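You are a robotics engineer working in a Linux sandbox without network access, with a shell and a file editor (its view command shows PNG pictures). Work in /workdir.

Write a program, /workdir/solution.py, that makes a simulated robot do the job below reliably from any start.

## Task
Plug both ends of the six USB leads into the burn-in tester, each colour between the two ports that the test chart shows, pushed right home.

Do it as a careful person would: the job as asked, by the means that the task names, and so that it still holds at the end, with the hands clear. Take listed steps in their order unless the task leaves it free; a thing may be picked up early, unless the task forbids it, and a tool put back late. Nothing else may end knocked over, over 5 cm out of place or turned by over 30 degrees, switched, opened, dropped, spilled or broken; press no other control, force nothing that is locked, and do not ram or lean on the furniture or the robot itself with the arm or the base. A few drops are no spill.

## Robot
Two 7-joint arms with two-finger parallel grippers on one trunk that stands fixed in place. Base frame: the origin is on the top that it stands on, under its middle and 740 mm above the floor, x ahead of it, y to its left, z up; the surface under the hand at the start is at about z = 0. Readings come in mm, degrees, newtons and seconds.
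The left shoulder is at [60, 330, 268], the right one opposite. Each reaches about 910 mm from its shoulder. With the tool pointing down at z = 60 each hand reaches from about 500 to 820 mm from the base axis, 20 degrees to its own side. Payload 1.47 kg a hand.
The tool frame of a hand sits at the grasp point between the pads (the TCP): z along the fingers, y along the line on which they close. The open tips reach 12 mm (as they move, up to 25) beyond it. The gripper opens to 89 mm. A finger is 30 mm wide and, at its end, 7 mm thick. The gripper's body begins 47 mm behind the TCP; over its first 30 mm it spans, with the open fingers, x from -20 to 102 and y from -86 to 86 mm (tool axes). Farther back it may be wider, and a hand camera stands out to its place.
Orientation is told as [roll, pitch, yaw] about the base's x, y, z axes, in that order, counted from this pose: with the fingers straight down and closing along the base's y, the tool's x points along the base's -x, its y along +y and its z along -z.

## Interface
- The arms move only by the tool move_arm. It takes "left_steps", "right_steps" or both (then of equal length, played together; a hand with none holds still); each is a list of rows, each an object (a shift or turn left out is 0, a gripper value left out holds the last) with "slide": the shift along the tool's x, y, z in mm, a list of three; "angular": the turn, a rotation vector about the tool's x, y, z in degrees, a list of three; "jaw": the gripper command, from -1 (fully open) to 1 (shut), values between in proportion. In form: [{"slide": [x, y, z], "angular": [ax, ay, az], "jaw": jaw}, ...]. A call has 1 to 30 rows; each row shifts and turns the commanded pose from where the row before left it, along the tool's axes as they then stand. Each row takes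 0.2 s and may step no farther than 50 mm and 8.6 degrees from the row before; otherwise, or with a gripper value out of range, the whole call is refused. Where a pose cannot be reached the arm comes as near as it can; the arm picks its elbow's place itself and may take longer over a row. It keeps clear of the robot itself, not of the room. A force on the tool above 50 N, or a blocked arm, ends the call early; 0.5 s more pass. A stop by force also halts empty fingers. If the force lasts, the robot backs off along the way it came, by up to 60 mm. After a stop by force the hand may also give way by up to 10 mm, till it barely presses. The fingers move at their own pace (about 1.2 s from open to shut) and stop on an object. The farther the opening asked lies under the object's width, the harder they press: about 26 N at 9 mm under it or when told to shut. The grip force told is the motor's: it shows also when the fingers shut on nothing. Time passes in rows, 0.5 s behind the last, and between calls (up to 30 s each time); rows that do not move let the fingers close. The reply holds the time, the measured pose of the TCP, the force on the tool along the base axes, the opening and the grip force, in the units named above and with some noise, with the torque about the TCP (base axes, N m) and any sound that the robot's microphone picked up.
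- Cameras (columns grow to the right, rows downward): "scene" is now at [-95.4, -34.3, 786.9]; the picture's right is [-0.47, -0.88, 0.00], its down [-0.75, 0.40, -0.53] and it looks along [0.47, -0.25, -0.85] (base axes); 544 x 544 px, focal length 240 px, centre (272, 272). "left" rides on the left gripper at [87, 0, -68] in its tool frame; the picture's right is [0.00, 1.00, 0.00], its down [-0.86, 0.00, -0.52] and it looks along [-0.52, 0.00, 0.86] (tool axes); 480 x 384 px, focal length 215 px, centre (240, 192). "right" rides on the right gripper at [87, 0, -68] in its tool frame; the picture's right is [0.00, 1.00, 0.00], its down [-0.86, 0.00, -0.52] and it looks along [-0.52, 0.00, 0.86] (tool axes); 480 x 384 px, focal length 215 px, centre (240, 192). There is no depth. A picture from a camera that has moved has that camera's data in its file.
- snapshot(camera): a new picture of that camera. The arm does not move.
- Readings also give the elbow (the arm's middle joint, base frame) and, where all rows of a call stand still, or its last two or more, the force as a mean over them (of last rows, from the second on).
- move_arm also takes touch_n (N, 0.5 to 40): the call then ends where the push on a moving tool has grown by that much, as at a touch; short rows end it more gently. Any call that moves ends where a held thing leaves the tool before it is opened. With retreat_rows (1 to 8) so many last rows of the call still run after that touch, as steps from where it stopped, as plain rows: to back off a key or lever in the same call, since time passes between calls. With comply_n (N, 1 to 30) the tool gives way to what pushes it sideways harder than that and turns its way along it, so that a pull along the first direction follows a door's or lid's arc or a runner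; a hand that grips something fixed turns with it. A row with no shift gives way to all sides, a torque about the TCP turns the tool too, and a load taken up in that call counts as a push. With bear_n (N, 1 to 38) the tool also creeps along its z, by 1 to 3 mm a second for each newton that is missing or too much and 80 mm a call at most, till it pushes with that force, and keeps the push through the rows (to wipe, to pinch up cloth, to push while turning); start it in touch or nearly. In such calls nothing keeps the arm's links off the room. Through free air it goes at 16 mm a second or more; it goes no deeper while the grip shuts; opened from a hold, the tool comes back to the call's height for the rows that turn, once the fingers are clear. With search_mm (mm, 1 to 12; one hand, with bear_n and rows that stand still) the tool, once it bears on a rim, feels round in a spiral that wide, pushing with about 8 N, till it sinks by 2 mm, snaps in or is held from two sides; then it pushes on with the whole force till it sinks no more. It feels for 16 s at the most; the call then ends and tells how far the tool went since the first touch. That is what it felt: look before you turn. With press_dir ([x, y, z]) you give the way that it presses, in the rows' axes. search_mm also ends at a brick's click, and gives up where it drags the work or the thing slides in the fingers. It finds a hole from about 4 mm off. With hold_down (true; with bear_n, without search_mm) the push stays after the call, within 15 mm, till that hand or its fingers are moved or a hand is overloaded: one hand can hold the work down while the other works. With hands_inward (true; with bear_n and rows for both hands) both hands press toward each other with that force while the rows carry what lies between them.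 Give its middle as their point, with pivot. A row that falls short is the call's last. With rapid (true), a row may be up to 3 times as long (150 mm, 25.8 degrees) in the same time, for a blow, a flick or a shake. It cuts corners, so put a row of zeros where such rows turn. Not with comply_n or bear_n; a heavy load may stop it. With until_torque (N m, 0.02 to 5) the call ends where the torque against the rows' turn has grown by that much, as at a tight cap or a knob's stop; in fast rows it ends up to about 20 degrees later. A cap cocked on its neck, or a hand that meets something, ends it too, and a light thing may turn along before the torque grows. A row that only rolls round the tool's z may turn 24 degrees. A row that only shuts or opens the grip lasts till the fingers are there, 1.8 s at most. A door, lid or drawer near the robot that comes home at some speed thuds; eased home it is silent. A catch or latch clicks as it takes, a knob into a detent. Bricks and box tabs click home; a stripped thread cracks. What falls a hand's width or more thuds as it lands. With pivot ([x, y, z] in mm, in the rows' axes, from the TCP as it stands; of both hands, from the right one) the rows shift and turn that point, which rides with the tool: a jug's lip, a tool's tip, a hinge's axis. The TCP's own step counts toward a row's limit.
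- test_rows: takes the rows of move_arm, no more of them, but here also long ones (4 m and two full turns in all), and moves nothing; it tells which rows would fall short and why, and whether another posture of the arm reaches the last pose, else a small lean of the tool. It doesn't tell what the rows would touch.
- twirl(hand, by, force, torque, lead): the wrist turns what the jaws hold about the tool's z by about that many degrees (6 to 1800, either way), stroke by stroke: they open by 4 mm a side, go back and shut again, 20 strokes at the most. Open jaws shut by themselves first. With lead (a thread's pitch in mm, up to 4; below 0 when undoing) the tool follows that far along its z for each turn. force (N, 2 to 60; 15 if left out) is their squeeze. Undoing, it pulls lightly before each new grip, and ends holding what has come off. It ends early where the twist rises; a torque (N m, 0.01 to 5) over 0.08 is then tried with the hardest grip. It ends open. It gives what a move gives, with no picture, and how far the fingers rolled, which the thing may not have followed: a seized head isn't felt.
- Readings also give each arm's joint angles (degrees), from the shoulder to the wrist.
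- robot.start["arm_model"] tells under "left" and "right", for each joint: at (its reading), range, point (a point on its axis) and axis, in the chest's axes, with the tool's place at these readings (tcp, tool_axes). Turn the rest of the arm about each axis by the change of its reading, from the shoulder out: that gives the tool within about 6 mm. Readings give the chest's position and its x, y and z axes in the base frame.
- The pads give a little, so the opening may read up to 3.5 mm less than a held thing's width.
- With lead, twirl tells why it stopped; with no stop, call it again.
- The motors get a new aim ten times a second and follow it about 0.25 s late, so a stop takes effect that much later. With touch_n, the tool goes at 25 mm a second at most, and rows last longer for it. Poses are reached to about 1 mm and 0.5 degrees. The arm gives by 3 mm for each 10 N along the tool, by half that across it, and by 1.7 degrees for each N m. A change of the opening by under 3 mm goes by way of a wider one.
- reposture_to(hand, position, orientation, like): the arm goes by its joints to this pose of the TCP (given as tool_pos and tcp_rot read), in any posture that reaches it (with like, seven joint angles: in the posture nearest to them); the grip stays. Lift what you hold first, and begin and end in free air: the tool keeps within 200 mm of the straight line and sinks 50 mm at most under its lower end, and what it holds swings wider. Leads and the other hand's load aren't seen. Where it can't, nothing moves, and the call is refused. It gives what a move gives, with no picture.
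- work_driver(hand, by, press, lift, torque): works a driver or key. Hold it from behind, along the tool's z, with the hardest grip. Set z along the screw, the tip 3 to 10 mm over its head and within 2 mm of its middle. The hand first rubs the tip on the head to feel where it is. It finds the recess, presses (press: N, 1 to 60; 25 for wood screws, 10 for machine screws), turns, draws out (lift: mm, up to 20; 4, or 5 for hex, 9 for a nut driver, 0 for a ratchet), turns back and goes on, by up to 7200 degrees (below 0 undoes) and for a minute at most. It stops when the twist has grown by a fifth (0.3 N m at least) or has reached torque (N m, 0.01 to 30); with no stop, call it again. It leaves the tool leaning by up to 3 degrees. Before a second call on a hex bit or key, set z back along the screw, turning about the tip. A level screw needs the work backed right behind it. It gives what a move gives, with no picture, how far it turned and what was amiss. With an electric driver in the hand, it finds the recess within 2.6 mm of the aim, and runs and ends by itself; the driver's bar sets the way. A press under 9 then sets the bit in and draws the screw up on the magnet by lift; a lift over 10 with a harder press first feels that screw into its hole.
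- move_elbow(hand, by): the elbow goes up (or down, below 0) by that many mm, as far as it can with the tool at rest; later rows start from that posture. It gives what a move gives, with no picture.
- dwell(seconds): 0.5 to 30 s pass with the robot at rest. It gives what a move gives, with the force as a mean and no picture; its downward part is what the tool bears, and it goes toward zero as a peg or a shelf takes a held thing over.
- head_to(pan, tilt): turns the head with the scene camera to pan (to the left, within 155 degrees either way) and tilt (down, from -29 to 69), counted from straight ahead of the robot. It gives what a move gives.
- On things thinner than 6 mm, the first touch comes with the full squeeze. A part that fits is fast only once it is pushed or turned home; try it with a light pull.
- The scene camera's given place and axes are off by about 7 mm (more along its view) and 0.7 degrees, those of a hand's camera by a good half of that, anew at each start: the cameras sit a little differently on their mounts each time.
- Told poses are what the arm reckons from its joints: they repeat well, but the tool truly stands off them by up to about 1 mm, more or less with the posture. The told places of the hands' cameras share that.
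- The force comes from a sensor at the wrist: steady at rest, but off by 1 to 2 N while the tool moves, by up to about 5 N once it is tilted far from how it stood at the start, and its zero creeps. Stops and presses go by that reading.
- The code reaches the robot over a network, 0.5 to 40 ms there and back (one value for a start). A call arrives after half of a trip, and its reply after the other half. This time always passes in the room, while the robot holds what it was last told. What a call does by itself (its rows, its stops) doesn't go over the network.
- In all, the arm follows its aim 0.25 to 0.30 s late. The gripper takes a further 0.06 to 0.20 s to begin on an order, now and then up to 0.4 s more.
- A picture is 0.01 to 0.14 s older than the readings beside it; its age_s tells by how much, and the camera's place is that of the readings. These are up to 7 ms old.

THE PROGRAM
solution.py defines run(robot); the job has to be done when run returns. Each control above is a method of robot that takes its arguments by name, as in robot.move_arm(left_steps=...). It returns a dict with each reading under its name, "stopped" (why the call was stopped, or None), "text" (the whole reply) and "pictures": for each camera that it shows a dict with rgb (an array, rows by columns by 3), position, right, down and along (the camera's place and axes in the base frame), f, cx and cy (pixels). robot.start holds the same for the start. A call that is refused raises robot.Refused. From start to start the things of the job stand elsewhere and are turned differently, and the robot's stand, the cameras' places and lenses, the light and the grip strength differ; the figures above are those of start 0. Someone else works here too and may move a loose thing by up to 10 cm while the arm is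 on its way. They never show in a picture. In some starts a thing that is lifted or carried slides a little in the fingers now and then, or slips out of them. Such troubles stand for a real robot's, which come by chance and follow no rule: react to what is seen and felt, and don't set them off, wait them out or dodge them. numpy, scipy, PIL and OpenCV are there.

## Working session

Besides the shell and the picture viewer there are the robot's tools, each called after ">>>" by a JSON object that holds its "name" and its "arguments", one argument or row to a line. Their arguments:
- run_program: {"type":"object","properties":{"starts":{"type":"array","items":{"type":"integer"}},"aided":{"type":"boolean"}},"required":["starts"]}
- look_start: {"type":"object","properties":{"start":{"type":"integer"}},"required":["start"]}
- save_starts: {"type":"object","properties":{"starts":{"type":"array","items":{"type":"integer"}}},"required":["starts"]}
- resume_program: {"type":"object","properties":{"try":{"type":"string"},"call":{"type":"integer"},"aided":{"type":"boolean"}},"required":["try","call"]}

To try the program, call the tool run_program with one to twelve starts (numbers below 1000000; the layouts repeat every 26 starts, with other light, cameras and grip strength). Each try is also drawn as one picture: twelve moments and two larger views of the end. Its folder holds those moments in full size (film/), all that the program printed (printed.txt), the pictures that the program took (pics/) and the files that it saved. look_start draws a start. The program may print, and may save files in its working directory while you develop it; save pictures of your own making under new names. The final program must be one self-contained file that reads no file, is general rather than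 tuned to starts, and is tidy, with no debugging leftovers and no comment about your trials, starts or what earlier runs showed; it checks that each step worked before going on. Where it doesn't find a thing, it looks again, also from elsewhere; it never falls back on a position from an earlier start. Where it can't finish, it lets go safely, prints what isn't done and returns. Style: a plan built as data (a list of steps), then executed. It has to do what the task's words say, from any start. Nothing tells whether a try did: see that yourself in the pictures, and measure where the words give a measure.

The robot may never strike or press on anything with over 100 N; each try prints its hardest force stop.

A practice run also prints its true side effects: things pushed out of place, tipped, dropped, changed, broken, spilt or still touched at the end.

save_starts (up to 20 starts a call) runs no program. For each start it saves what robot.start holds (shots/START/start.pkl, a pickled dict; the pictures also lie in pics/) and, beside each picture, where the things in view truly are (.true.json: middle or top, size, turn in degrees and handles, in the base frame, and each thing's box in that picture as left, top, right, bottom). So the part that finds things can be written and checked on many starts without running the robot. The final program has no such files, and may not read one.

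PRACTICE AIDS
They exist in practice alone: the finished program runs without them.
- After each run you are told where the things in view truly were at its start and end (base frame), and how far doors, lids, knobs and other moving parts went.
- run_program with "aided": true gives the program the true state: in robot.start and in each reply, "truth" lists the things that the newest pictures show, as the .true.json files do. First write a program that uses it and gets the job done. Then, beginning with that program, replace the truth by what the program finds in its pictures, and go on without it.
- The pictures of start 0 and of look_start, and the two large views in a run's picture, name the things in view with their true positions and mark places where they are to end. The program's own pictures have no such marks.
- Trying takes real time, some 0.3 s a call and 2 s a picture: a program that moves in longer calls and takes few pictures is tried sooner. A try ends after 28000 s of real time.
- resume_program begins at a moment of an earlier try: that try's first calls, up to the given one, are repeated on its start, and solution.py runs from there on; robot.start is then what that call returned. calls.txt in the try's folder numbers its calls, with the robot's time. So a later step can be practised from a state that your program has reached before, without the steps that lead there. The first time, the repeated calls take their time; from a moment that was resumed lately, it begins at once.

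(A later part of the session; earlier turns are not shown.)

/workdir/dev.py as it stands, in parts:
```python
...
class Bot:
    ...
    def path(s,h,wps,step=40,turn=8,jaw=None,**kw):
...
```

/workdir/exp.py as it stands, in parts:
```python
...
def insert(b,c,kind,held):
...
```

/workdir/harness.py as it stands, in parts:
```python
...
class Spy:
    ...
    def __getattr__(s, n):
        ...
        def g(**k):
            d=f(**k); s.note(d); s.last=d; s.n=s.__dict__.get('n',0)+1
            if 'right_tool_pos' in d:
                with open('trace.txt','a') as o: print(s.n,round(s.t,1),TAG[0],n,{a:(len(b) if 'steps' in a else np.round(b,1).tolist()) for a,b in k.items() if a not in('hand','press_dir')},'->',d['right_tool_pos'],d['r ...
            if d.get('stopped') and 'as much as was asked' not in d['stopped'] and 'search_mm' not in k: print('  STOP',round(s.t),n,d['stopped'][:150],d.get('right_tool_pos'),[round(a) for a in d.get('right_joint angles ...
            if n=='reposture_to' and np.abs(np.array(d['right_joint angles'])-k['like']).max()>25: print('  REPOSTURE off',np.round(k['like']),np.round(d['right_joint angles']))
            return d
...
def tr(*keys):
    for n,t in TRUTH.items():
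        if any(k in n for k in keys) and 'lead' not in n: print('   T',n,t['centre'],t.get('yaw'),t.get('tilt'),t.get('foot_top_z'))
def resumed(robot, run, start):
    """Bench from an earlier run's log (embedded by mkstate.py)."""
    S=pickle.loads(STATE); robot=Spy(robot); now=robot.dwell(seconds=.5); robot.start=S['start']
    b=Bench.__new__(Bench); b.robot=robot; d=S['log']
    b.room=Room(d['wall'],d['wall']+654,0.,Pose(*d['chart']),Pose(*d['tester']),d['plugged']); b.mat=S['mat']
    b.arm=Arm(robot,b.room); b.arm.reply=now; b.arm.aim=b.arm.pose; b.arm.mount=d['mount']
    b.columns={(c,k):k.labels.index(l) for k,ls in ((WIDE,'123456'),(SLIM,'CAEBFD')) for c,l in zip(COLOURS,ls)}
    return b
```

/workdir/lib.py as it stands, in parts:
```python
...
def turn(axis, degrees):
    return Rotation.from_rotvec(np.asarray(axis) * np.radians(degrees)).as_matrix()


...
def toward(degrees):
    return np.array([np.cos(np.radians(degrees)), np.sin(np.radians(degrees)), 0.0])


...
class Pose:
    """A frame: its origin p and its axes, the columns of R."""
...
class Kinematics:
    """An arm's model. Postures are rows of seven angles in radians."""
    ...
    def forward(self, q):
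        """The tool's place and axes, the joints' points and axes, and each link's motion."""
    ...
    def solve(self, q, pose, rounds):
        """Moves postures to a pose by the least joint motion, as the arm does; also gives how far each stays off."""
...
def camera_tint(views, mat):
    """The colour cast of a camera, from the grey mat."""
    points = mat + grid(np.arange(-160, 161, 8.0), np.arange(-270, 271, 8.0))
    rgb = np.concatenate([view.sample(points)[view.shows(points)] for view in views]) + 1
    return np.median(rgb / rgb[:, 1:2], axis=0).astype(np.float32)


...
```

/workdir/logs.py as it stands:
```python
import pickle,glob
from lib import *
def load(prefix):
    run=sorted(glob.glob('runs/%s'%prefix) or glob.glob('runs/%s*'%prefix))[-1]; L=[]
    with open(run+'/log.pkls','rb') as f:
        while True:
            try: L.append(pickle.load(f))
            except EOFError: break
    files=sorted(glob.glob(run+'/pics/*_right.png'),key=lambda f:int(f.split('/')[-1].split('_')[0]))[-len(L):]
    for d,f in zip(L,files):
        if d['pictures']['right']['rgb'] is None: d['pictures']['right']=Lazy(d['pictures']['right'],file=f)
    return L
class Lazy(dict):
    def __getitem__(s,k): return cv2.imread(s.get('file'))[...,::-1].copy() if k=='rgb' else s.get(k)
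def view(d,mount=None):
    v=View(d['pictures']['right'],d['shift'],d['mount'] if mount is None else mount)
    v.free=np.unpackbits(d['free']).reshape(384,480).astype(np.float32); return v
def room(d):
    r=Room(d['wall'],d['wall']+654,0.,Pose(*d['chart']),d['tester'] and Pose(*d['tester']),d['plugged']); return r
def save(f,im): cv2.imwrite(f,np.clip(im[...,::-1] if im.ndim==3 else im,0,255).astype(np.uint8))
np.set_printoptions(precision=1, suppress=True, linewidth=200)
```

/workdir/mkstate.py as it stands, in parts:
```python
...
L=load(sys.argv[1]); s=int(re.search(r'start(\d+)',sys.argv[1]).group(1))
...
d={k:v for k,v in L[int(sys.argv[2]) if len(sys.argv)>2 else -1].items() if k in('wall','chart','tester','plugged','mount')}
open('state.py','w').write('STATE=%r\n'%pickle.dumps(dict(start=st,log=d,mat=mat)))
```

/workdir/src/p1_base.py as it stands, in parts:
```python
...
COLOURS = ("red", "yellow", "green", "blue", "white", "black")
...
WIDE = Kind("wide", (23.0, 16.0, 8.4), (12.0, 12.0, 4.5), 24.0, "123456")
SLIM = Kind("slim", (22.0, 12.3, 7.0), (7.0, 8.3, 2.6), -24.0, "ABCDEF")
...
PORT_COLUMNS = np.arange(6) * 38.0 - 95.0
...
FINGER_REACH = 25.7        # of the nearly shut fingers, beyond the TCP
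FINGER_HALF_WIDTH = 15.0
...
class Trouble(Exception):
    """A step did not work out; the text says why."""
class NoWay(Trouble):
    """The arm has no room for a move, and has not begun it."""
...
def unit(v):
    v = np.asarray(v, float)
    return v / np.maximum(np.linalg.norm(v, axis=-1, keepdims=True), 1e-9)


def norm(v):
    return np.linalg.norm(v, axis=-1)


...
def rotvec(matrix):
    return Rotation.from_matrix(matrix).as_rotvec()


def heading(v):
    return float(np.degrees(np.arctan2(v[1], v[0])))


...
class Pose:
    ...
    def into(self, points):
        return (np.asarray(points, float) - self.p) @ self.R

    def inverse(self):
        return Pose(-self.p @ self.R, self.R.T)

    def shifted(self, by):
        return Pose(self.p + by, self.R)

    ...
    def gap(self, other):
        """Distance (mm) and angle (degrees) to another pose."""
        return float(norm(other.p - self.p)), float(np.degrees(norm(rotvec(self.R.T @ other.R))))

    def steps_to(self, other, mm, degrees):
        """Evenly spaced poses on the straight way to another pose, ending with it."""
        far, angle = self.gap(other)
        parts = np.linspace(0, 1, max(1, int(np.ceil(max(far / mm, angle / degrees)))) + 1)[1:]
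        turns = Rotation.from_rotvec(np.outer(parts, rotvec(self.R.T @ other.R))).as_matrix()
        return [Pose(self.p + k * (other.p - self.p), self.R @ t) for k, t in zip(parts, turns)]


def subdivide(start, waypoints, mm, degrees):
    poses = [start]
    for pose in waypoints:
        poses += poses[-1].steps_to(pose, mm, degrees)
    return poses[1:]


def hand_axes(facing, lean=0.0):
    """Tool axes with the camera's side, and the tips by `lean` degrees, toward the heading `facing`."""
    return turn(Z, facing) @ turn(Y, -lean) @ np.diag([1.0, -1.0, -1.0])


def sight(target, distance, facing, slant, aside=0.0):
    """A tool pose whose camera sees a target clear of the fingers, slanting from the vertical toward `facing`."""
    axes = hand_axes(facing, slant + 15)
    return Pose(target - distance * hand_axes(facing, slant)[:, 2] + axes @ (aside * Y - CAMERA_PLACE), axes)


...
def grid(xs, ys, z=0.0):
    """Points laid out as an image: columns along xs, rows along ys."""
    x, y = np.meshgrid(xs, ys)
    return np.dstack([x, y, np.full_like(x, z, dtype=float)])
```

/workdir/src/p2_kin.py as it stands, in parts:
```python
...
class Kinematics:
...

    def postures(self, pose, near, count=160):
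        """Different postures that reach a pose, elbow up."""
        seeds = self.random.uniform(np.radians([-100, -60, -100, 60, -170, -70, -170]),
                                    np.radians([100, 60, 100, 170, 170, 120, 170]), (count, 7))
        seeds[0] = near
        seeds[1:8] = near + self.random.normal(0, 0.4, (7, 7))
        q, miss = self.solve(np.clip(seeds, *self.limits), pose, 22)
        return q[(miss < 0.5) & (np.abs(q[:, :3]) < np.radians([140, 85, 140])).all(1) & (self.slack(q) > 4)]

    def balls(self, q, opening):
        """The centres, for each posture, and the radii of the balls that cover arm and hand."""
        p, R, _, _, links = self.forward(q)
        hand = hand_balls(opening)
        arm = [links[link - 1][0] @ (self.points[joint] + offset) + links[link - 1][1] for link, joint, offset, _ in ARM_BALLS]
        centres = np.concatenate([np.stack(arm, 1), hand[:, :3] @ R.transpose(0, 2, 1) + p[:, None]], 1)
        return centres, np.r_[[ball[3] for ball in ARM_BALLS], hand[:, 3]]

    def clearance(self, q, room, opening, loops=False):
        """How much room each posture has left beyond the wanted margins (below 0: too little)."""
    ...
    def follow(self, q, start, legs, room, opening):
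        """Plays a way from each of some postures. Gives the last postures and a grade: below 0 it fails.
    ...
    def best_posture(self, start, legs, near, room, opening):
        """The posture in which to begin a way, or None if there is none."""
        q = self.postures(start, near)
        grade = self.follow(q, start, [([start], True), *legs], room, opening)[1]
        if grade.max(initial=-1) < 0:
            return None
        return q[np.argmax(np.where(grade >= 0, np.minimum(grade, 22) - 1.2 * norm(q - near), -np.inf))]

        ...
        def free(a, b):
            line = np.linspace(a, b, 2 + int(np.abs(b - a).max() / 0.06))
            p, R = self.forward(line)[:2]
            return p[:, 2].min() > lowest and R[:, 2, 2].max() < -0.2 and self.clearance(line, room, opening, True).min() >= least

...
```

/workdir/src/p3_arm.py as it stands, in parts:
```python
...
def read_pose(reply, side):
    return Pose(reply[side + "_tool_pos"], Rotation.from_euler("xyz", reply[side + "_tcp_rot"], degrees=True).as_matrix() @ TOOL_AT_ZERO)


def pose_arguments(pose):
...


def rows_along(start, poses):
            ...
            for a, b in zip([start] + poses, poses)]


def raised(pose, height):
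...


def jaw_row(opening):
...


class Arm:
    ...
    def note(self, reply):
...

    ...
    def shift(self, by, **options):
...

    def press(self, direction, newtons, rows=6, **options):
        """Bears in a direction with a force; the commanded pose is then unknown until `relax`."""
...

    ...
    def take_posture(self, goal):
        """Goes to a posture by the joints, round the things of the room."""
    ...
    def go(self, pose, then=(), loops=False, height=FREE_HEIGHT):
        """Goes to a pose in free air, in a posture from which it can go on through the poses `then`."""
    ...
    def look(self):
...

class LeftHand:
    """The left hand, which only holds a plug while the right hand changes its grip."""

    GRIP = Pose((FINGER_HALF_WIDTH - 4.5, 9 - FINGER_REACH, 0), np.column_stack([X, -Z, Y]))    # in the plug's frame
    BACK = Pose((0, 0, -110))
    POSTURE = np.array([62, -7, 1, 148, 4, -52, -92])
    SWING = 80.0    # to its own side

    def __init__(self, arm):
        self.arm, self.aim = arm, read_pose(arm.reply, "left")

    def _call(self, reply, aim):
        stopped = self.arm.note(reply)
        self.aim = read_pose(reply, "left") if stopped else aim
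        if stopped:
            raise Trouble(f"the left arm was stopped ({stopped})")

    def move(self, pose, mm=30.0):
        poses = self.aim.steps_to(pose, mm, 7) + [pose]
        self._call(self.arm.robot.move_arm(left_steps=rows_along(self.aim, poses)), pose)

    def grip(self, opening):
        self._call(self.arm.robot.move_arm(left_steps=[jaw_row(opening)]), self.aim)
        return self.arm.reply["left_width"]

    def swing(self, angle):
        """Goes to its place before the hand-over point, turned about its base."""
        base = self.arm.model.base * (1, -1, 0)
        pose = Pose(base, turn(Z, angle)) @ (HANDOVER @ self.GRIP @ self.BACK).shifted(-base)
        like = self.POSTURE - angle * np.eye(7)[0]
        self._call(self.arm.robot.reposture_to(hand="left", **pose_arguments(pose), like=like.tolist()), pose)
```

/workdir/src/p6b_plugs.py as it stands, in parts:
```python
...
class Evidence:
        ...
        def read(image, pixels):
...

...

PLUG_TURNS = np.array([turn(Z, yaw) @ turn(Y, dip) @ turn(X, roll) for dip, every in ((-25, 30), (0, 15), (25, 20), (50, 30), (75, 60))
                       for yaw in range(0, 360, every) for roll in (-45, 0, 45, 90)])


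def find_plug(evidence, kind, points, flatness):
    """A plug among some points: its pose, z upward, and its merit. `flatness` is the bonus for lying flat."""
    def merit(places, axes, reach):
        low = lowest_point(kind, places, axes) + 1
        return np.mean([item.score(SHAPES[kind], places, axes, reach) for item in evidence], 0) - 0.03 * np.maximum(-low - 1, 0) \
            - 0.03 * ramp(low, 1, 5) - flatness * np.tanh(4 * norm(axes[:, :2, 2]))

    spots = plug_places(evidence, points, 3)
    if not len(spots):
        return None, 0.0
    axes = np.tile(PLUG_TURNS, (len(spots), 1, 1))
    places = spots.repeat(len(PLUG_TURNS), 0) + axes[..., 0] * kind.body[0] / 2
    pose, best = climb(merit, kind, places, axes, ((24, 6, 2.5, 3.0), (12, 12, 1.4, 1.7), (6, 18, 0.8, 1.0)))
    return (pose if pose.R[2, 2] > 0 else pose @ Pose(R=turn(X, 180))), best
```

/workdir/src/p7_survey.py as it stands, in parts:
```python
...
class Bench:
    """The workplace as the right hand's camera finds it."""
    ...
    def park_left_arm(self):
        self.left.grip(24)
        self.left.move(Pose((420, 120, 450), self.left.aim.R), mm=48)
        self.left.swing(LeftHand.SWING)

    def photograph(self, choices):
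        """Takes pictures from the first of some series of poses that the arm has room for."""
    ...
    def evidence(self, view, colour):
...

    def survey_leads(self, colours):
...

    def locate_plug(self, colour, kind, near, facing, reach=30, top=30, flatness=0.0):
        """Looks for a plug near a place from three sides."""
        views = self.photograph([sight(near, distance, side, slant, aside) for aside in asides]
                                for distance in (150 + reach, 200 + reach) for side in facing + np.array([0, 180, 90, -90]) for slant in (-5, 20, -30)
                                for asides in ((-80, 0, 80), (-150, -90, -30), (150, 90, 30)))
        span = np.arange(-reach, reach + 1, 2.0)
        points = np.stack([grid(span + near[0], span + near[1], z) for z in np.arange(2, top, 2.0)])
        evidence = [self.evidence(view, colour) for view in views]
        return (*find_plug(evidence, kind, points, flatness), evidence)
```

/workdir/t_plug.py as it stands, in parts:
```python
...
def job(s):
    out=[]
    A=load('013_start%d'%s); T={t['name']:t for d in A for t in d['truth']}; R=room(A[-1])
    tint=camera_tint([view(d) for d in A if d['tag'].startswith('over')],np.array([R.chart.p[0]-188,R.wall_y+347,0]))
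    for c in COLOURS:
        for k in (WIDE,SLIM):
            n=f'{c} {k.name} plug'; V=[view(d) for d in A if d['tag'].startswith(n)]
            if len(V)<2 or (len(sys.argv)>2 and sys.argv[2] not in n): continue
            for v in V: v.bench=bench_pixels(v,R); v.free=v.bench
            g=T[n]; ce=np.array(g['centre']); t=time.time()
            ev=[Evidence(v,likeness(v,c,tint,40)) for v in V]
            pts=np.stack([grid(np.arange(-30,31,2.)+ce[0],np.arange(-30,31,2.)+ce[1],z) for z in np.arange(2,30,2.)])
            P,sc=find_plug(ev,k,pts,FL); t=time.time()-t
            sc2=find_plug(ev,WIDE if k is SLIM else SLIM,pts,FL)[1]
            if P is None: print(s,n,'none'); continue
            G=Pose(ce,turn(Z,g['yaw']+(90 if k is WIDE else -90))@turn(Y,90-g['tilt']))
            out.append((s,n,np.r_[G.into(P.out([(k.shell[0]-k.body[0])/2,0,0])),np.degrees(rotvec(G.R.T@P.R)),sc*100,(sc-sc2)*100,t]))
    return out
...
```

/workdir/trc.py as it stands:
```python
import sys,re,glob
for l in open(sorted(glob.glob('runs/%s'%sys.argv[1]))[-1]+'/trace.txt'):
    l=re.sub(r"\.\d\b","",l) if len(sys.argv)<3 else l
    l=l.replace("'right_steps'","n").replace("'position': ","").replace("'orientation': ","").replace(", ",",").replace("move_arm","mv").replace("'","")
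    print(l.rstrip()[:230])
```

View /workdir/tmp/a.png

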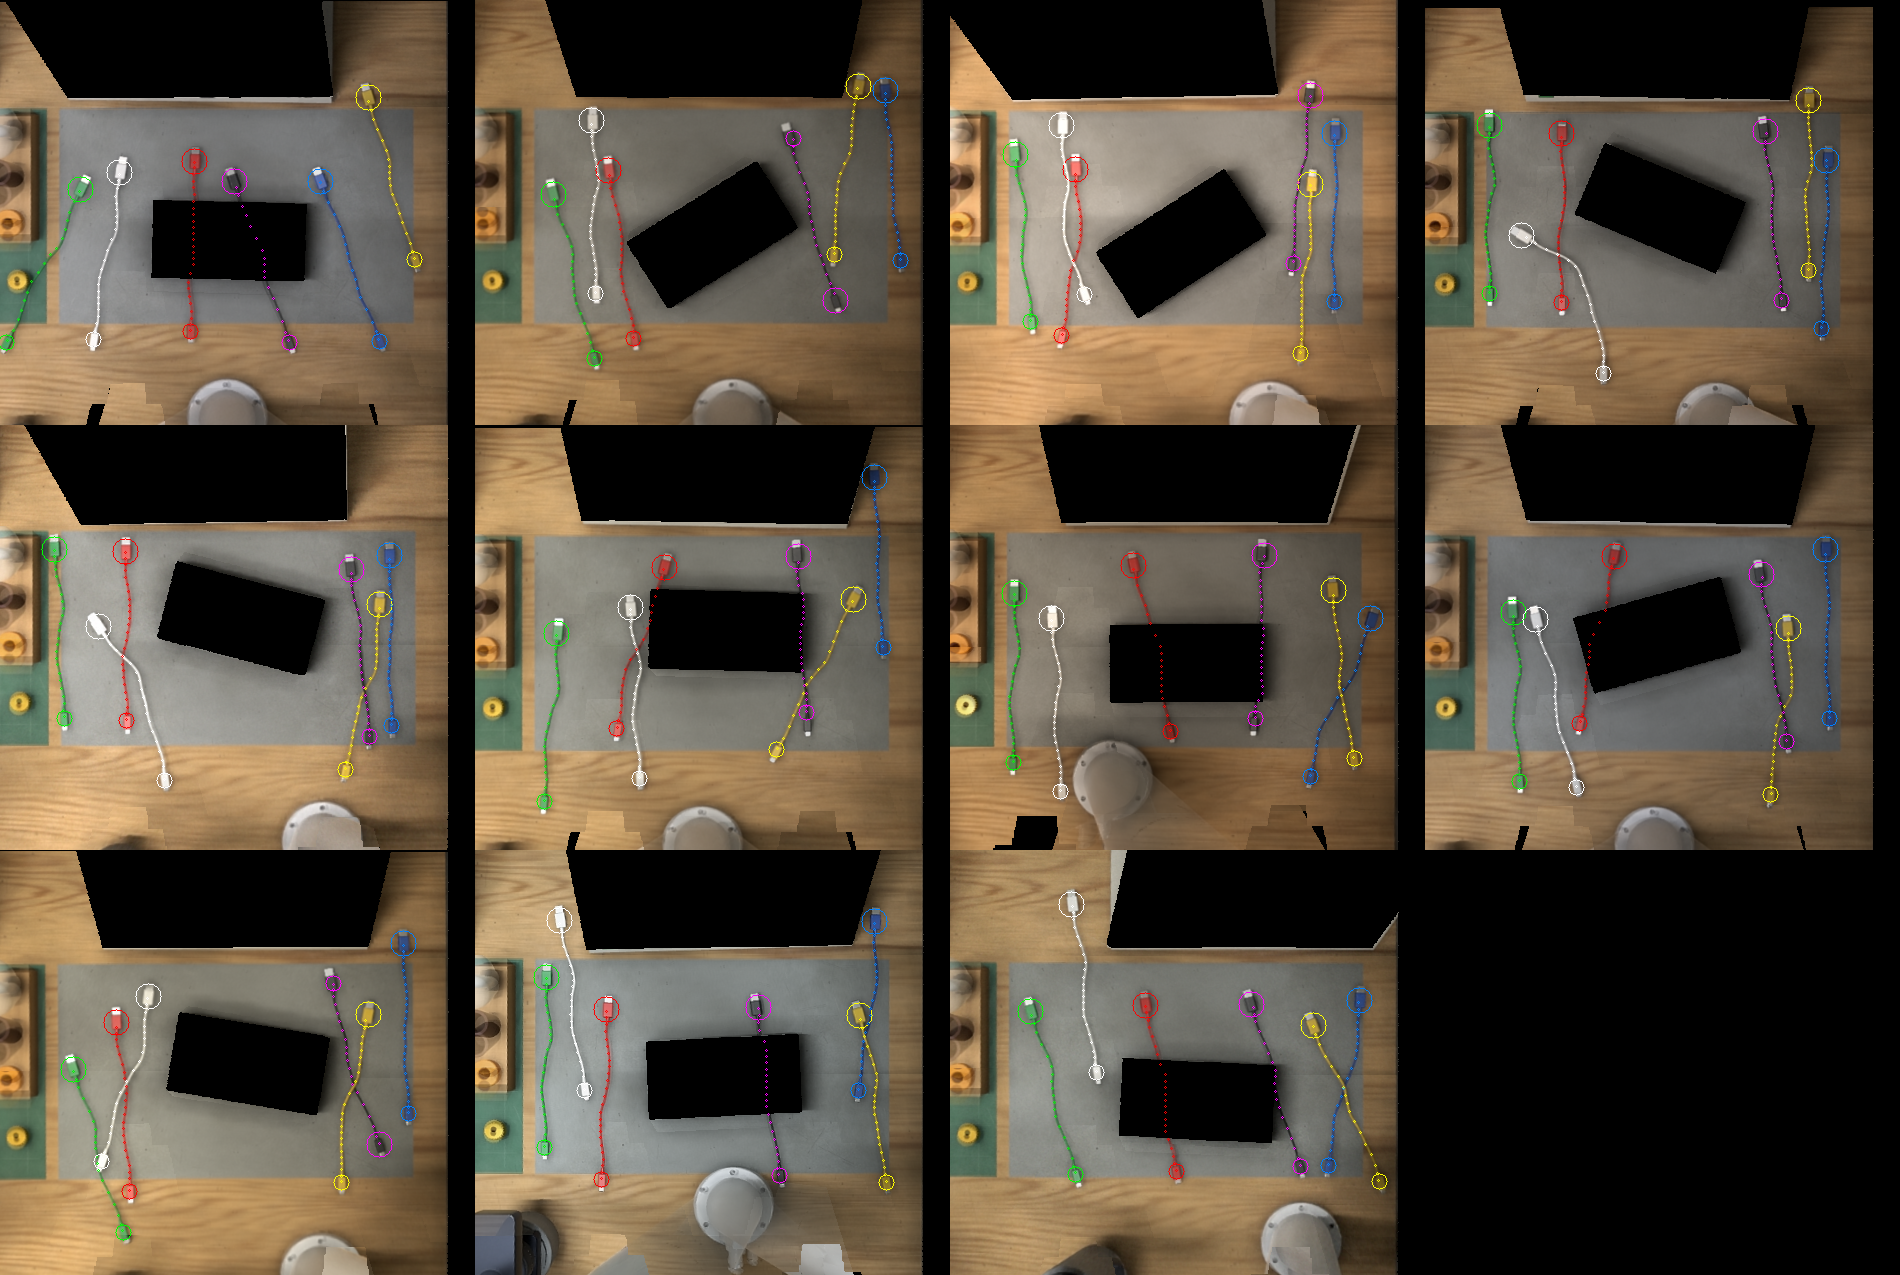

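```bash
cd /workdir && export OMP_NUM_THREADS=1 OPENBLAS_NUM_THREADS=1 && cat > tmp/l.py <<'E'
import sys; sys.path.insert(0,'.')
from logs import *
st=pickle.load(open('shots/0/start.pkl','rb')); KL=Kinematics(st,'left'); print(np.degrees(KL.limits)); print([k for k in st])
G=Pose((10.5,-16.7,0),np.column_stack([X,-Z,Y]))
for z in (440,230):
  for r in (360,400,440,480,540,700,850,900,950,1000):
    az=-66; P=Pose(KL.base+r*toward(az)+z*Z,turn(Z,az-90)); q,m=KL.solve(np.radians([[-az,0,0,135,0,-50,-90]]),P@G,25); print(z,r,np.degrees(q[0]).round(),m.round(1), KL.forward(q)[2][0,3].round())
print(KL.points, KL.tcp)
E
python tmp/l.py; grep -n "left\|swing" runs/015_start10/calls.txt | head -20; python trc.py 015_start10 | sed -n '60,90p'
```

```text
[[-175. -116. -175.   -3. -175.  -95. -175.]
 [ 175.  118.  175.  181.  175.  178.  175.]]
['stopped', 'text', 'time_s', 'left_tool_pos', 'left_tcp_rot', 'left_wrist_force', 'left_moment', 'left_width', 'left_gripper_force', 'left_joint angles', 'left_elbow', 'right_tool_pos', 'right_tcp_rot', 'right_wrist_force', 'right_moment', 'right_width', 'right_gripper_force', 'right_joint angles', 'right_elbow', 'chest position', 'chest axes', 'head pan, tilt', 'pictures', 'arm_model']
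440 360 [ 67. -66.   5. 180.   7. -24. -91.] [0.] [-42. 555. 433.]
440 400 [ 67. -49.   4. 175.   6. -35. -92.] [0.] [-17. 501. 500.]
440 440 [ 67. -36.   3. 168.   5. -42. -92.] [0.] [  7. 448. 536.]
440 480 [ 67. -25.   2. 161.   4. -46. -92.] [0.] [ 28. 401. 556.]
440 540 [ 67. -12.   1. 150.   4. -48. -92.] [0.] [ 55. 339. 566.]
440 700 [ 67.  16.   1. 116.   3. -42. -92.] [0.] [110. 210. 536.]
440 850 [ 68.  45.  -0.  70.   3. -25. -93.] [0.] [153. 105. 439.]
440 900 [ 68.  63.  -3.  37.   4. -11. -92.] [0.] [169.  66. 352.]
440 950 [  81.   65.    1.   35.   33.   -8. -127.] [195.7] [103.  45. 342.]
440 1000 [  87.   66.    2.   35.   33.   -7. -132.] [311.9] [ 75.  41. 340.]
230 360 [ 94.  40. -23. 181.  12. -95. -68.] [210.7] [ 64. 105. 463.]
230 400 [ 74.  29.  -4. 174.   5. -95. -86.] [126.7] [117. 149. 498.]
230 440 [ 70.  27.  -0. 167.   3. -95. -89.] [61.6] [124. 160. 504.]
230 480 [ 68.  28.   1. 160.   3. -95. -90.] [15.] [128. 161. 503.]
230 540 [ 67.  30.   1. 149.   2. -89. -91.] [0.] [134. 152. 495.]
230 700 [ 67.  43.   1. 115.   2. -69. -91.] [0.] [154. 109. 445.]
230 850 [ 67.  66.   0.  69.   2. -45. -91.] [0.] [173.  64. 340.]
230 900 [ 67.  85.  -0.  32.   3. -27. -92.] [0.] [175.  57. 241.]
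230 950 [ 70.  75.  -9.  50.   0. -34. -81.] [65.4] [170.  54. 294.]
230 1000 [ 68.  75.  -3.  49.   0. -33. -86.] [112.8] [174.  56. 294.]
[[  60.   329.9  268.1]
 [  60.   329.9  268.1]
 [  60.   330.   561.1]
 [ 112.5  330.   561.2]
 [  35.   329.9  903.7]
 [  35.   329.9  903.7]
 [ -41.   329.9 1000.7]] [ -41.   329.9 1150.5]
83 117 white slim reposture_to {[400,-218,466],[-0,-0,30],like: [-71,-41,48,91,33,115,133]} -> [400,-217,467] [-0,-0,30] q [-70,-40,48,92,32,114,135] F [-0,0,-0] w 12
84 118 white slim mv {n: 3} -> [400,-217,466] [0,-0,30] q [-70,-40,48,92,32,114,135] F [-0.17,-0,-0.41] w 12
85 120 white slim reposture_to {[307,-125,440],[-90,0,30],like: [62,-7,1,148,4,-52,-92]} -> [400,-217,466] [0,-0,30] q [-70,-40,48,92,32,114,135] F [-0,-0,-0] w 12
86 121 white slim mv {left_steps: 5} -> [400,-217,466] [0,-0,30] q [-70,-40,48,92,32,114,135] F [-0,-0,-0] w 12
88 123 white slim mv {left_steps: 1} -> [400,-217,466] [0,-0,30] q [-70,-41,48,92,32,114,135] F [-0.15,-0.21,-0.99] w 12
89 124 white slim mv {n: 1} -> [400,-217,467] [0,-0,30] q [-70,-40,48,92,32,114,135] F [-0.13,-0,-0.51] w 23
90 125 white slim mv {n: 1} -> [400,-218,496] [-0,-0,30] q [-72,-36,50,84,31,118,137] F [-0,-0,-0] w 23
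91 127 white slim mv {left_steps: 10} -> [400,-218,496] [0,-0,30] q [-72,-36,50,84,31,118,137] F [-0,-0,-0] w 23
92 129 white slim mv {n: 8} -> [385,-226,479] [-0,19,29] q [-85,-30,71,73,17,130,140] F [0.15,-0.86,-0.31] w 23
94 131 white slim mv {n: 1} -> [385,-226,479] [-0,19,29] q [-85,-30,71,73,17,130,140] F [0.25,-0.96,-0.13] w 12
95 132 white slim mv {left_steps: 1} -> [385,-227,479] [-0,19,29] q [-85,-30,71,73,17,130,140] F [0.15,-0.88,-0.18] w 12
96 134 white slim mv {left_steps: 5} -> [385,-227,479] [-0,19,29] q [-85,-30,71,73,17,130,140] F [0,-0,0] w 12
97 136 white slim mv {left_steps: 10} -> [385,-227,479] [-0,19,29] q [-85,-30,71,73,17,130,140] F [0,-0,-0] w 12
98 139 white slim reposture_to {[551,494,440],[-90,0,110],like: [-18,-7,1,148,4,-52,-92]} -> [385,-227,479] [-0,19,29] q [-85,-30,71,73,17,130,140] F [0,-1,0] w 12
100 140 white slim mv {n: 2} -> [385,-227,479] [-0,19,29] q [-85,-30,71,73,17,130,140] F [-0.14,-0.94,-0.11] w 12
101 141 white slim reposture_to {[448,-231,439],[-0,9,33],like: [-61,-8,70,83,3,108,155]} -> [448,-231,439] [0,10,32] q [-62,-8,71,83,4,109,156] F [-0,-0,0] w 12
102 142 white slim mv {n: 3} -> [448,-231,439] [0,10,32] q [-62,-8,71,83,4,109,156] F [-0.11,-0.53,-0] w 12
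103 144 white slim dwell {seconds: 1} -> [448,-231,439] [0,10,32] q [-62,-8,71,83,4,109,156] F [-0.19,-0.58,-0.16] w 12
105 149 white slim mv {n: 25} -> [362,-288,137] [-0,-9,33] q [-33,-41,41,162,42,49,122] F [-0,-0,0] w 12
106 151 white slim mv {n: 4} -> [362,-287,97] [-0,-9,33] q [-33,-32,46,165,45,38,120] F [0.07,-0.34,0.18] w 12
108 152 white slim mv {n: 5,touch_n: 4} -> [362,-287,95] [-0,-9,33] q [-33,-32,46,165,46,38,120] F [-0,0,0] w 12  stopped in row 4 (right hand): the force on the tool changed by as much as was asked; the commanded pose now lies on
109 156 white slim mv {n: 3,bear_n: 12,search_mm: 4} -> [362,-287,89] [-0,-10,33] q [-32,-30,46,166,48,35,119] F [-1.67,0.19,7.69] w 12 snap stopped in row 3 (right hand): it sank and bears again,or is held from two sides; the com
110 157 white slim mv {n: 6,bear_n: 22} -> [365,-285,86] [-0,-11,33] q [-32,-29,46,166,49,33,118] F [-6.05,1.45,18.54] w 12
112 159 white slim mv {n: 1} -> [365,-285,87] [-0,-11,33] q [-32,-29,46,166,49,33,118] F [-0.53,-0.07,0] w 21
113 160 white slim mv {n: 4} -> [337,-303,112] [-0,-10,33] q [-30,-43,39,169,45,45,118] F [-0,-0,0] w 21
```

```bash
cd /workdir && python - <<'E'
import re
s=open('src/p3_arm.py').read()
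s=s[:s.index('class LeftHand')].rstrip()+'''


class LeftHand:
    """The left hand, which holds a lead by the front of its slim plug. Its poses are told as those of that plug."""

    GRIP = Pose((FINGER_HALF_WIDTH - 4.5, 9 - FINGER_REACH, 0), np.column_stack([X, -Z, Y]))    # in the plug's frame
    HEIGHT = 440.0
    PARKED = 15.0    # the arm's heading when it is out of the way

    def __init__(self, arm):
        self.arm, self.robot, self.model = arm, arm.robot, Kinematics(arm.robot.start, "left")
        self.aim = self.pose

    @property
    def pose(self):
        return read_pose(self.arm.reply, "left") @ self.GRIP.inverse()

    @property
    def opening(self):
        return self.arm.reply["left_width"]

    def station(self, place, height=HEIGHT, dip=0.0, reach=(560, 850)):
        """The pose over a place, or as near as suits the arm, with the arm pointing straight at it."""
        out = (place - self.model.base) * (1, 1, 0)
        return Pose(self.model.base + unit(out) * np.clip(norm(out), *reach) + height * Z, turn(Z, heading(out) - 90) @ turn(Y, dip))

    def drawn_in(self, bearing):
        return self.station(self.model.base + toward(bearing), reach=(440, 440))

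    def bearing(self, pose):
        return heading(pose.p - self.model.base)

    def posture(self, pose):
        seed = np.radians([[-self.bearing(pose), 10, 0, 135, 0, -50, -110]])
        return self.model.solve(seed, pose @ self.GRIP, 15)[0][0]

    def shape(self, *poses):
        """Balls that cover the arm at all of these poses."""
        centres, radii = self.model.balls(np.array([self.posture(pose) for pose in poses]), 12.0)
        return centres.reshape(-1, 3), np.tile(radii, len(poses))

    def _note(self, reply, aim):
        stopped, self.aim = self.arm.note(reply), aim
        if stopped or aim.gap(self.pose)[0] > 10:
            self.aim = self.pose
            raise Trouble(f"the left arm fell short of its way ({stopped or 'out of reach'})")

    def rows(self, poses):
        return rows_along(self.aim @ self.GRIP, [pose @ self.GRIP for pose in poses])

    def move(self, pose, mm=35.0):
        self._note(self.robot.move_arm(left_steps=self.rows(self.aim.steps_to(pose, mm, 7) + [pose])), pose)

    def move_with_right(self, pose, waypoints):
        """Goes to a pose while the right hand goes through its waypoints."""
        arm = self.arm
        right = subdivide(arm.aim, waypoints, 18, 7)
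        left = [self.aim.part_way(pose, (k + 1) / len(right)) for k in range(len(right))]
        for i in range(0, len(right), 30):
            reply = self.robot.move_arm(left_steps=self.rows(left[i:i + 30]), right_steps=rows_along(arm.aim, right[i:i + 30]))
            arm.aim = read_pose(reply, "right") if reply["stopped"] else right[i:i + 30][-1]
            self._note(reply, left[i:i + 30][-1])

    def grip(self, opening):
        self._note(self.robot.move_arm(left_steps=[jaw_row(opening)]), self.aim)
        return self.opening

    def swing(self, bearing):
        """Turns about its base, drawn in."""
        pose = self.drawn_in(bearing)
        self._note(self.robot.reposture_to(hand="left", **pose_arguments(pose @ self.GRIP), like=np.degrees(self.posture(pose)).tolist()), pose)

    def park(self):
        self.move(self.drawn_in(self.bearing(self.aim)))
        self.swing(self.PARKED)
        self.arm.room.other_arm = None


'''
open('src/p3_arm.py','w').write(s)
s=open('src/p1_base.py').read()
a=s.index('    def steps_to'); b=s.index('def subdivide')
s=s[:a]+'''    def part_way(self, other, part):
        return Pose(self.p + part * (other.p - self.p), self.R @ Rotation.from_rotvec(part * rotvec(self.R.T @ other.R)).as_matrix())

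    def steps_to(self, other, mm, degrees):
        """Evenly spaced poses on the straight way to another pose, ending with it."""
        far, angle = self.gap(other)
        count = max(1, int(np.ceil(max(far / mm, angle / degrees))))
        return [self.part_way(other, k / count) for k in range(1, count)] + [other]


'''+s[b:]
open('src/p1_base.py','w').write(s)
s=open('src/p2_kin.py').read()
s=s.replace('''        q = self.postures(start, near)
        grade''','''        backward = [start, *(pose for poses, _ in legs for pose in poses)][::-1]
        q = self.postures(backward[0], near, 300)
        q = q[self.clearance(q, room, opening) > 0] if len(q) else q
        if not len(q):
            return None
        for pose in subdivide(backward[0], backward[1:], 30, 8):
            q = self.solve(q, pose, 2)[0]
        q = np.concatenate([q, self.postures(start, near, 100)])
        grade''')
s=s.replace("def postures(self, pose, near, count=160):","def postures(self, pose, near, count):")
open('src/p2_kin.py','w').write(s)
s=open('src/p7_survey.py').read()
s=s.replace('''        self.left.move(Pose((420, 120, 450), self.left.aim.R), mm=48)
        self.left.swing(LeftHand.SWING)''','''        self.left.move(Pose((420, 120, 440), self.left.aim.R), mm=48)
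        self.left.swing(LeftHand.PARKED)''')
a=s.index('    def locate_plug')
s=s[:a]+'''    def locate_plug(self, colour, kind, views, near, reach, heights, turns=LYING, flatness=0.0):
        span = np.arange(-reach, reach + 1, 2.0)
        points = np.stack([grid(span + near[0], span + near[1], z) for z in np.arange(*heights, 2.0)])
        return find_plug([self.evidence(view, colour) for view in views], kind, points, turns, flatness)

    def views_from_above(self, near, reach):
        return self.photograph([sight(near, distance, side, slant, aside) for aside in asides]
                               for distance in (150 + reach, 200 + reach) for side in (0, 60, -60, 180, 120, -120) for slant in (-20, -40, 5)
                               for asides in ((-80, 0, 80), (-150, -90, -30), (150, 90, 30)))


'''
open('src/p7_survey.py','w').write(s)
s=open('src/p6b_plugs.py').read()
s=s.replace('''PLUG_TURNS = np.array([turn(Z, yaw) @ turn(Y, dip) @ turn(X, roll) for dip, every in ((-25, 30), (0, 15), (25, 20), (50, 30), (75, 60))
                       for yaw in range(0, 360, every) for roll in (-45, 0, 45, 90)])''','''def plug_turns(dips, rolls):
    return np.array([turn(Z, yaw) @ turn(Y, dip) @ turn(X, roll) for dip, every in dips for yaw in range(0, 360, every) for roll in rolls])


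LYING = plug_turns(((-25, 30), (0, 15), (25, 20), (50, 30), (75, 60)), (-45, 0, 45, 90))
HANGING = plug_turns(((55, 30), (72, 60), (90, 360)), range(0, 180, 30))''')
s=s.replace("def find_plug(evidence, kind, points, flatness):","def find_plug(evidence, kind, points, turns, flatness):").replace("PLUG_TURNS","turns")
open('src/p6b_plugs.py','w').write(s)
s=open('harness.py').read()
s=s.replace("if n=='reposture_to' and np.abs(np.array(d['right_joint angles'])-k['like']).max()>25: print('  REPOSTURE off',np.round(k['like']),np.round(d['right_joint angles']))","if n=='reposture_to' and np.abs(np.array(d[k['hand']+'_joint angles'])-k['like']).max()>25: print('  REPOSTURE off',np.round(k['like']),np.round(d[k['hand']+'_joint angles']))")
s=s.replace("'w',d['right_width'],","'w',d['right_width'],*(('L',d['left_tool_pos'],d['left_wrist_force'],d['left_width']) if 'left_steps' in k or k.get('hand')=='left' else ()),")
s=s.replace("    b.columns=","    b.left=LeftHand(b.arm); b.tint=S['tint']\n    b.columns=")
open('harness.py','w').write(s)
s=open('mkstate.py').read()
s=s.replace("mat=mat)","mat=mat,tint=camera_tint([view(d) for d in L[1:8]],mat))")
open('mkstate.py','w').write(s)
E
cat > src/p8_skills.py <<'E'
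# ---------------------------------------------------------------- handling plugs

LOW_CORNER = np.array([-FINGER_HALF_WIDTH, 0.0, FINGER_REACH])    # of the fingers, in the tool frame


def rear_grip(angle, free):
    """The tool in a plug's frame, holding it from behind at an angle and leaving so much of the body's front free."""
    axes = hand_axes(0, 90 - angle)
    back = free + 2 * FINGER_HALF_WIDTH * max(np.sin(np.radians(angle)), 0)
    return Pose((-back, 0, np.interp(angle, (0, 20), (-13, -7))) - axes @ LOW_CORNER, axes)


def port_pose(tester, kind, column):
    """The pose of a plug that sits home in a port, its z toward the tester's nearer side."""
    outward = np.sign(kind.row) * Y
    return tester @ Pose((PORT_COLUMNS[column], kind.row, 1.0), np.column_stack([-Z, np.cross(outward, -Z), outward]))


def squared(held):
    """A plug's pose in the tool frame once the fingers have shut on its sides."""
    along = unit(held.R[:, 0] * (1, 0, 1))
    across = np.sign(held.R[1, 1]) * Y
    return Pose(held.p * (1, 0, 1), np.column_stack([along, across, np.cross(along, across)]))


def about(point, degrees):
    """A turn about the vertical through a point."""
    return Pose(point, turn(Z, degrees)) @ Pose(-point)


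E
cat > exp.py <<'E'
def desc(P): return '%s head %.0f dip %.0f roll %.0f zhead %.0f'%(P.p,heading(P.R[:,0]),-np.degrees(np.arcsin(P.R[2,0])),np.degrees(np.arcsin(P.R[2,1])),heading(P.R[:,2]))
def err(c,k,P):
    g=TRUTH.get(f'{c} {k.name} plug')
    return g and ('err',P.into(g['centre'])-(-(k.body[0]-k.shell[0])/2,0,0),'dtilt %.0f'%(g['tilt']-np.degrees(np.arccos(-P.R[2,0]))))
def pick(b,c,lead):
    arm=b.arm; near=lead.plugs[SLIM].p
    plug,m=b.locate_plug(c,SLIM,b.views_from_above(near,30),near,30,(2,30),flatness=.1); print(c,desc(plug),round(m,2),*err(c,SLIM,plug) or (),'call',b.robot.n)
    arm.grip(22)
    for f in (180,0):
        g=plug@Pose((-24,0,23),hand_axes(f))
        try: arm.go(g.shifted(200*Z),then=[g,g.shifted(300*Z)]); break
        except NoWay: continue
    else: raise NoWay('no grasp')
    arm.move(g.shifted(22*Z),settle=2); arm.look()
    if arm.move(g.shifted(-2.5*Z),mm=3,touch=3): arm.shift(1.5*Z)
    else: arm.move(g)
    w=arm.grip(0); held=squared(arm.pose.inverse()@plug)
    print('  pick',f,'w',w,'dz %.1f'%(arm.pose.p[2]-g.p[2]))
    if abs(w-12.3)>2: raise Trouble('bad grip')
    arm.shift(300*Z,mm=25); return held
def give(b,c,held):
    arm,left=b.arm,b.left; port=port_pose(b.room.tester,WIDE,b.columns[c,WIDE])
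    st=left.station(port.p-30*port.R[:,2]); br=left.bearing(st)
    b.room.other_arm=left.shape(left.drawn_in(br+25),left.drawn_in(br),st)
    arm.go(st@held.inverse(),then=[(st@held.inverse()).shifted(30*Z)],height=460)
    left.swing(br); left.move(st); arm.look(); print('  give',*err(c,SLIM,arm.pose@held) or ())
    w=left.grip(0); f=arm.force; arm.grip(28); arm.shift(30*Z); b.room.other_arm=left.shape(st); print('  left',w,f,'call',b.robot.n)
def take_hanging(b,c):
    arm,left=b.arm,b.left; st=left.aim; port=port_pose(b.room.tester,WIDE,b.columns[c,WIDE])
    near=st.out((-90,0,-200)); f=heading(-st.R[:,0])
    arm.move(arm.aim.shifted(-110*st.R[:,0]))
    views=b.photograph([sight(near,170,f+a,slant) for a in turns] for slant in (-55,-45) for turns in ((30,0,-30),(0,-30,-60),(20,0,-20)))
    plug,m=b.locate_plug(c,WIDE,views,near,50,(near[2]-40,near[2]+40),HANGING)
    if plug.R[:,2]@st.R[:,0]>0: plug=plug@Pose(R=turn(X,180))
    print('  hang',desc(st.inverse()@plug),round(m,2),*err(c,WIDE,plug) or (),'call',b.robot.n)
    low=left.station(port.p-60*port.R[:,2],235)
    for a in (25,30,20):
        G=rear_grip(a,2.5); way=[port.shifted(110*Z+40*port.R[:,2])@G,port.shifted(35*Z+20*port.R[:,2])@G,port.shifted(16*Z)@G]
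        try: arm.go((plug@G).shifted(35*plug.R[:,2]),then=[plug@G]+way+[port@G],height=200); break
        except NoWay: continue
    else: raise Trouble('no hang grasp')
    arm.move(plug@G,mm=10,settle=2); arm.look(); w=arm.grip(0); held=squared(arm.pose.inverse()@plug); arm.look()
    print('  took',a,w,*err(c,WIDE,arm.pose@held) or ())
    if abs(w-16)>2: raise Trouble('bad grip')
    left.move_with_right(low,way[:2]); b.room.other_arm=left.shape(low)
    return held
def insert(b,c,kind,held):
    arm=b.arm; T=b.room.tester; port=port_pose(T,kind,b.columns[c,kind]); home=port@held.inverse(); L=kind.shell[0]
    depth=lambda:L-T.into((arm.pose@held).p)[2]
    arm.move(home.shifted((L+4)*Z),mm=12,settle=2); arm.look(); e=err(c,kind,arm.pose@held); arm.heard=[]
    arm.move(home.shifted((L-6)*Z),mm=2,touch=4); d0=depth()
    if d0<2.5: arm.press(-Z,12,rows=3,search_mm=5)
    d1=depth()
    if not arm.heard: arm.press(-Z,22)
    d2=depth()
    print('  insert',kind.name,'%.1f %.1f %.1f'%(d0,d1,d2),arm.heard,'off',port.into((arm.pose@held).p)[1:],*e or (),'call',b.robot.n); arm.look()
    arm.grip(kind.body[1]+9); arm.aim=arm.pose
    arm.shift(-20*arm.aim.R[:,2]+(30 if kind is WIDE else 10)*port.R[:,2]+10*Z,mm=15); arm.look(); arm.shift(150*Z+20*port.R[:,2]); arm.look(); arm.aim=arm.pose
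    b.room.plugged.append((PORT_COLUMNS[b.columns[c,kind]],kind.row)); tr(c+' '+kind.name)
def take_back(b,c):
    arm,left=b.arm,b.left; T=b.room.tester; wide=port_pose(T,WIDE,b.columns[c,WIDE]); port=port_pose(T,SLIM,b.columns[c,SLIM]); arm.grip(22)
    arm.shift(100*Z)
    for a,dip in ((10,55),(10,70),(3,55),(3,70),(-3,55),(-3,70)):
        st=left.station(wide.p-45*wide.R[:,2],225,dip); G=rear_grip(a,7.5); br=left.bearing(st)
        b.room.other_arm=left.shape(left.drawn_in(br+25),left.drawn_in(br),st)
        way=[port.shifted(110*Z+15*port.R[:,2])@G,port.shifted(35*Z+10*port.R[:,2])@G,port.shifted(12*Z)@G]
        pre=(st@G).shifted(30*st.R[:,2]+10*Z); entry=raised(pre,370)
        q=arm.model.postures(port@G,arm.posture,400)
        for p in subdivide(port@G,way[::-1]+[st@G,pre,entry],30,8): q=arm.model.solve(q,p,2)[0]
        q1,g1=arm.model.follow(q,entry,[([entry,pre,st@G],False)],b.room,22.); oa=b.room.other_arm; b.room.other_arm=None
        g2=arm.model.follow(q1,st@G,[(way+[port@G],False)],b.room,12.)[1]; b.room.other_arm=oa; g=np.minimum(g1,g2)
        print('   plan',a,dip,'%.0f %.0f %.0f'%(g1.max(initial=-99),g2.max(initial=-99),g.max(initial=-99)))
        if g.max(initial=-1)>=2: break
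    else: raise Trouble('no way back')
    left.move(st); arm.take_posture(q[np.argmax(g)]); arm.move(pre,settle=2); arm.look(); e=err(c,SLIM,st)
    arm.move(st@G,mm=10,settle=2); w=arm.grip(0); f=arm.force; held=squared(arm.pose.inverse()@st)
    print('  back',w,f,*e or (),np.degrees(arm.posture).round(),'call',b.robot.n)
    left.grip(24); left.move(left.aim.shifted(-25*st.R[:,1])); left.park(); arm.move(*way[:2],mm=15,degrees=6)
    return held
def run(robot):
    robot=Spy(robot); b=Bench(robot)
    for f in (b.park_left_arm,b.find_tester,b.calibrate,b.read_chart):
        TAG[0]=f.__name__; f()
    TAG[0]='over'; leads=b.survey_leads(COLOURS); print('SURVEY',robot.n)
    for c in ('white','yellow','green','red','black','blue'):
        if leads[c].plugs[SLIM].p[0]>leads[c].plugs[WIDE].p[0]: leads[c].plugs={SLIM:leads[c].plugs[WIDE]}
        try: TAG[0]=c+' pick'; held=pick(b,c,leads[c])
        except NoWay as e: print('  NOWAY',c,e); continue
        TAG[0]=c+' give'; give(b,c,held)
        TAG[0]=c+' hang'; held=take_hanging(b,c)
        TAG[0]=c+' wide'; insert(b,c,WIDE,held)
        TAG[0]=c+' back'; held=take_back(b,c)
        TAG[0]=c+' slim'; insert(b,c,SLIM,held)
E
./build.sh harness.py exp.py && python -c "import solution"
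```

```text
(no output)
```

```bash
cd /workdir && ls -la solution.py exp.py && tail -5 solution.py && python -c "import solution; print('ok')"
```

```text
-rw-r--r-- 1 agent agent  6221 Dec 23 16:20 exp.py
-rw-r--r-- 1 agent agent 70831 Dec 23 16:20 solution.py
        TAG[0]=c+' give'; give(b,c,held)
        TAG[0]=c+' hang'; held=take_hanging(b,c)
        TAG[0]=c+' wide'; insert(b,c,WIDE,held)
        TAG[0]=c+' back'; held=take_back(b,c)
        TAG[0]=c+' slim'; insert(b,c,SLIM,held)
ok
```

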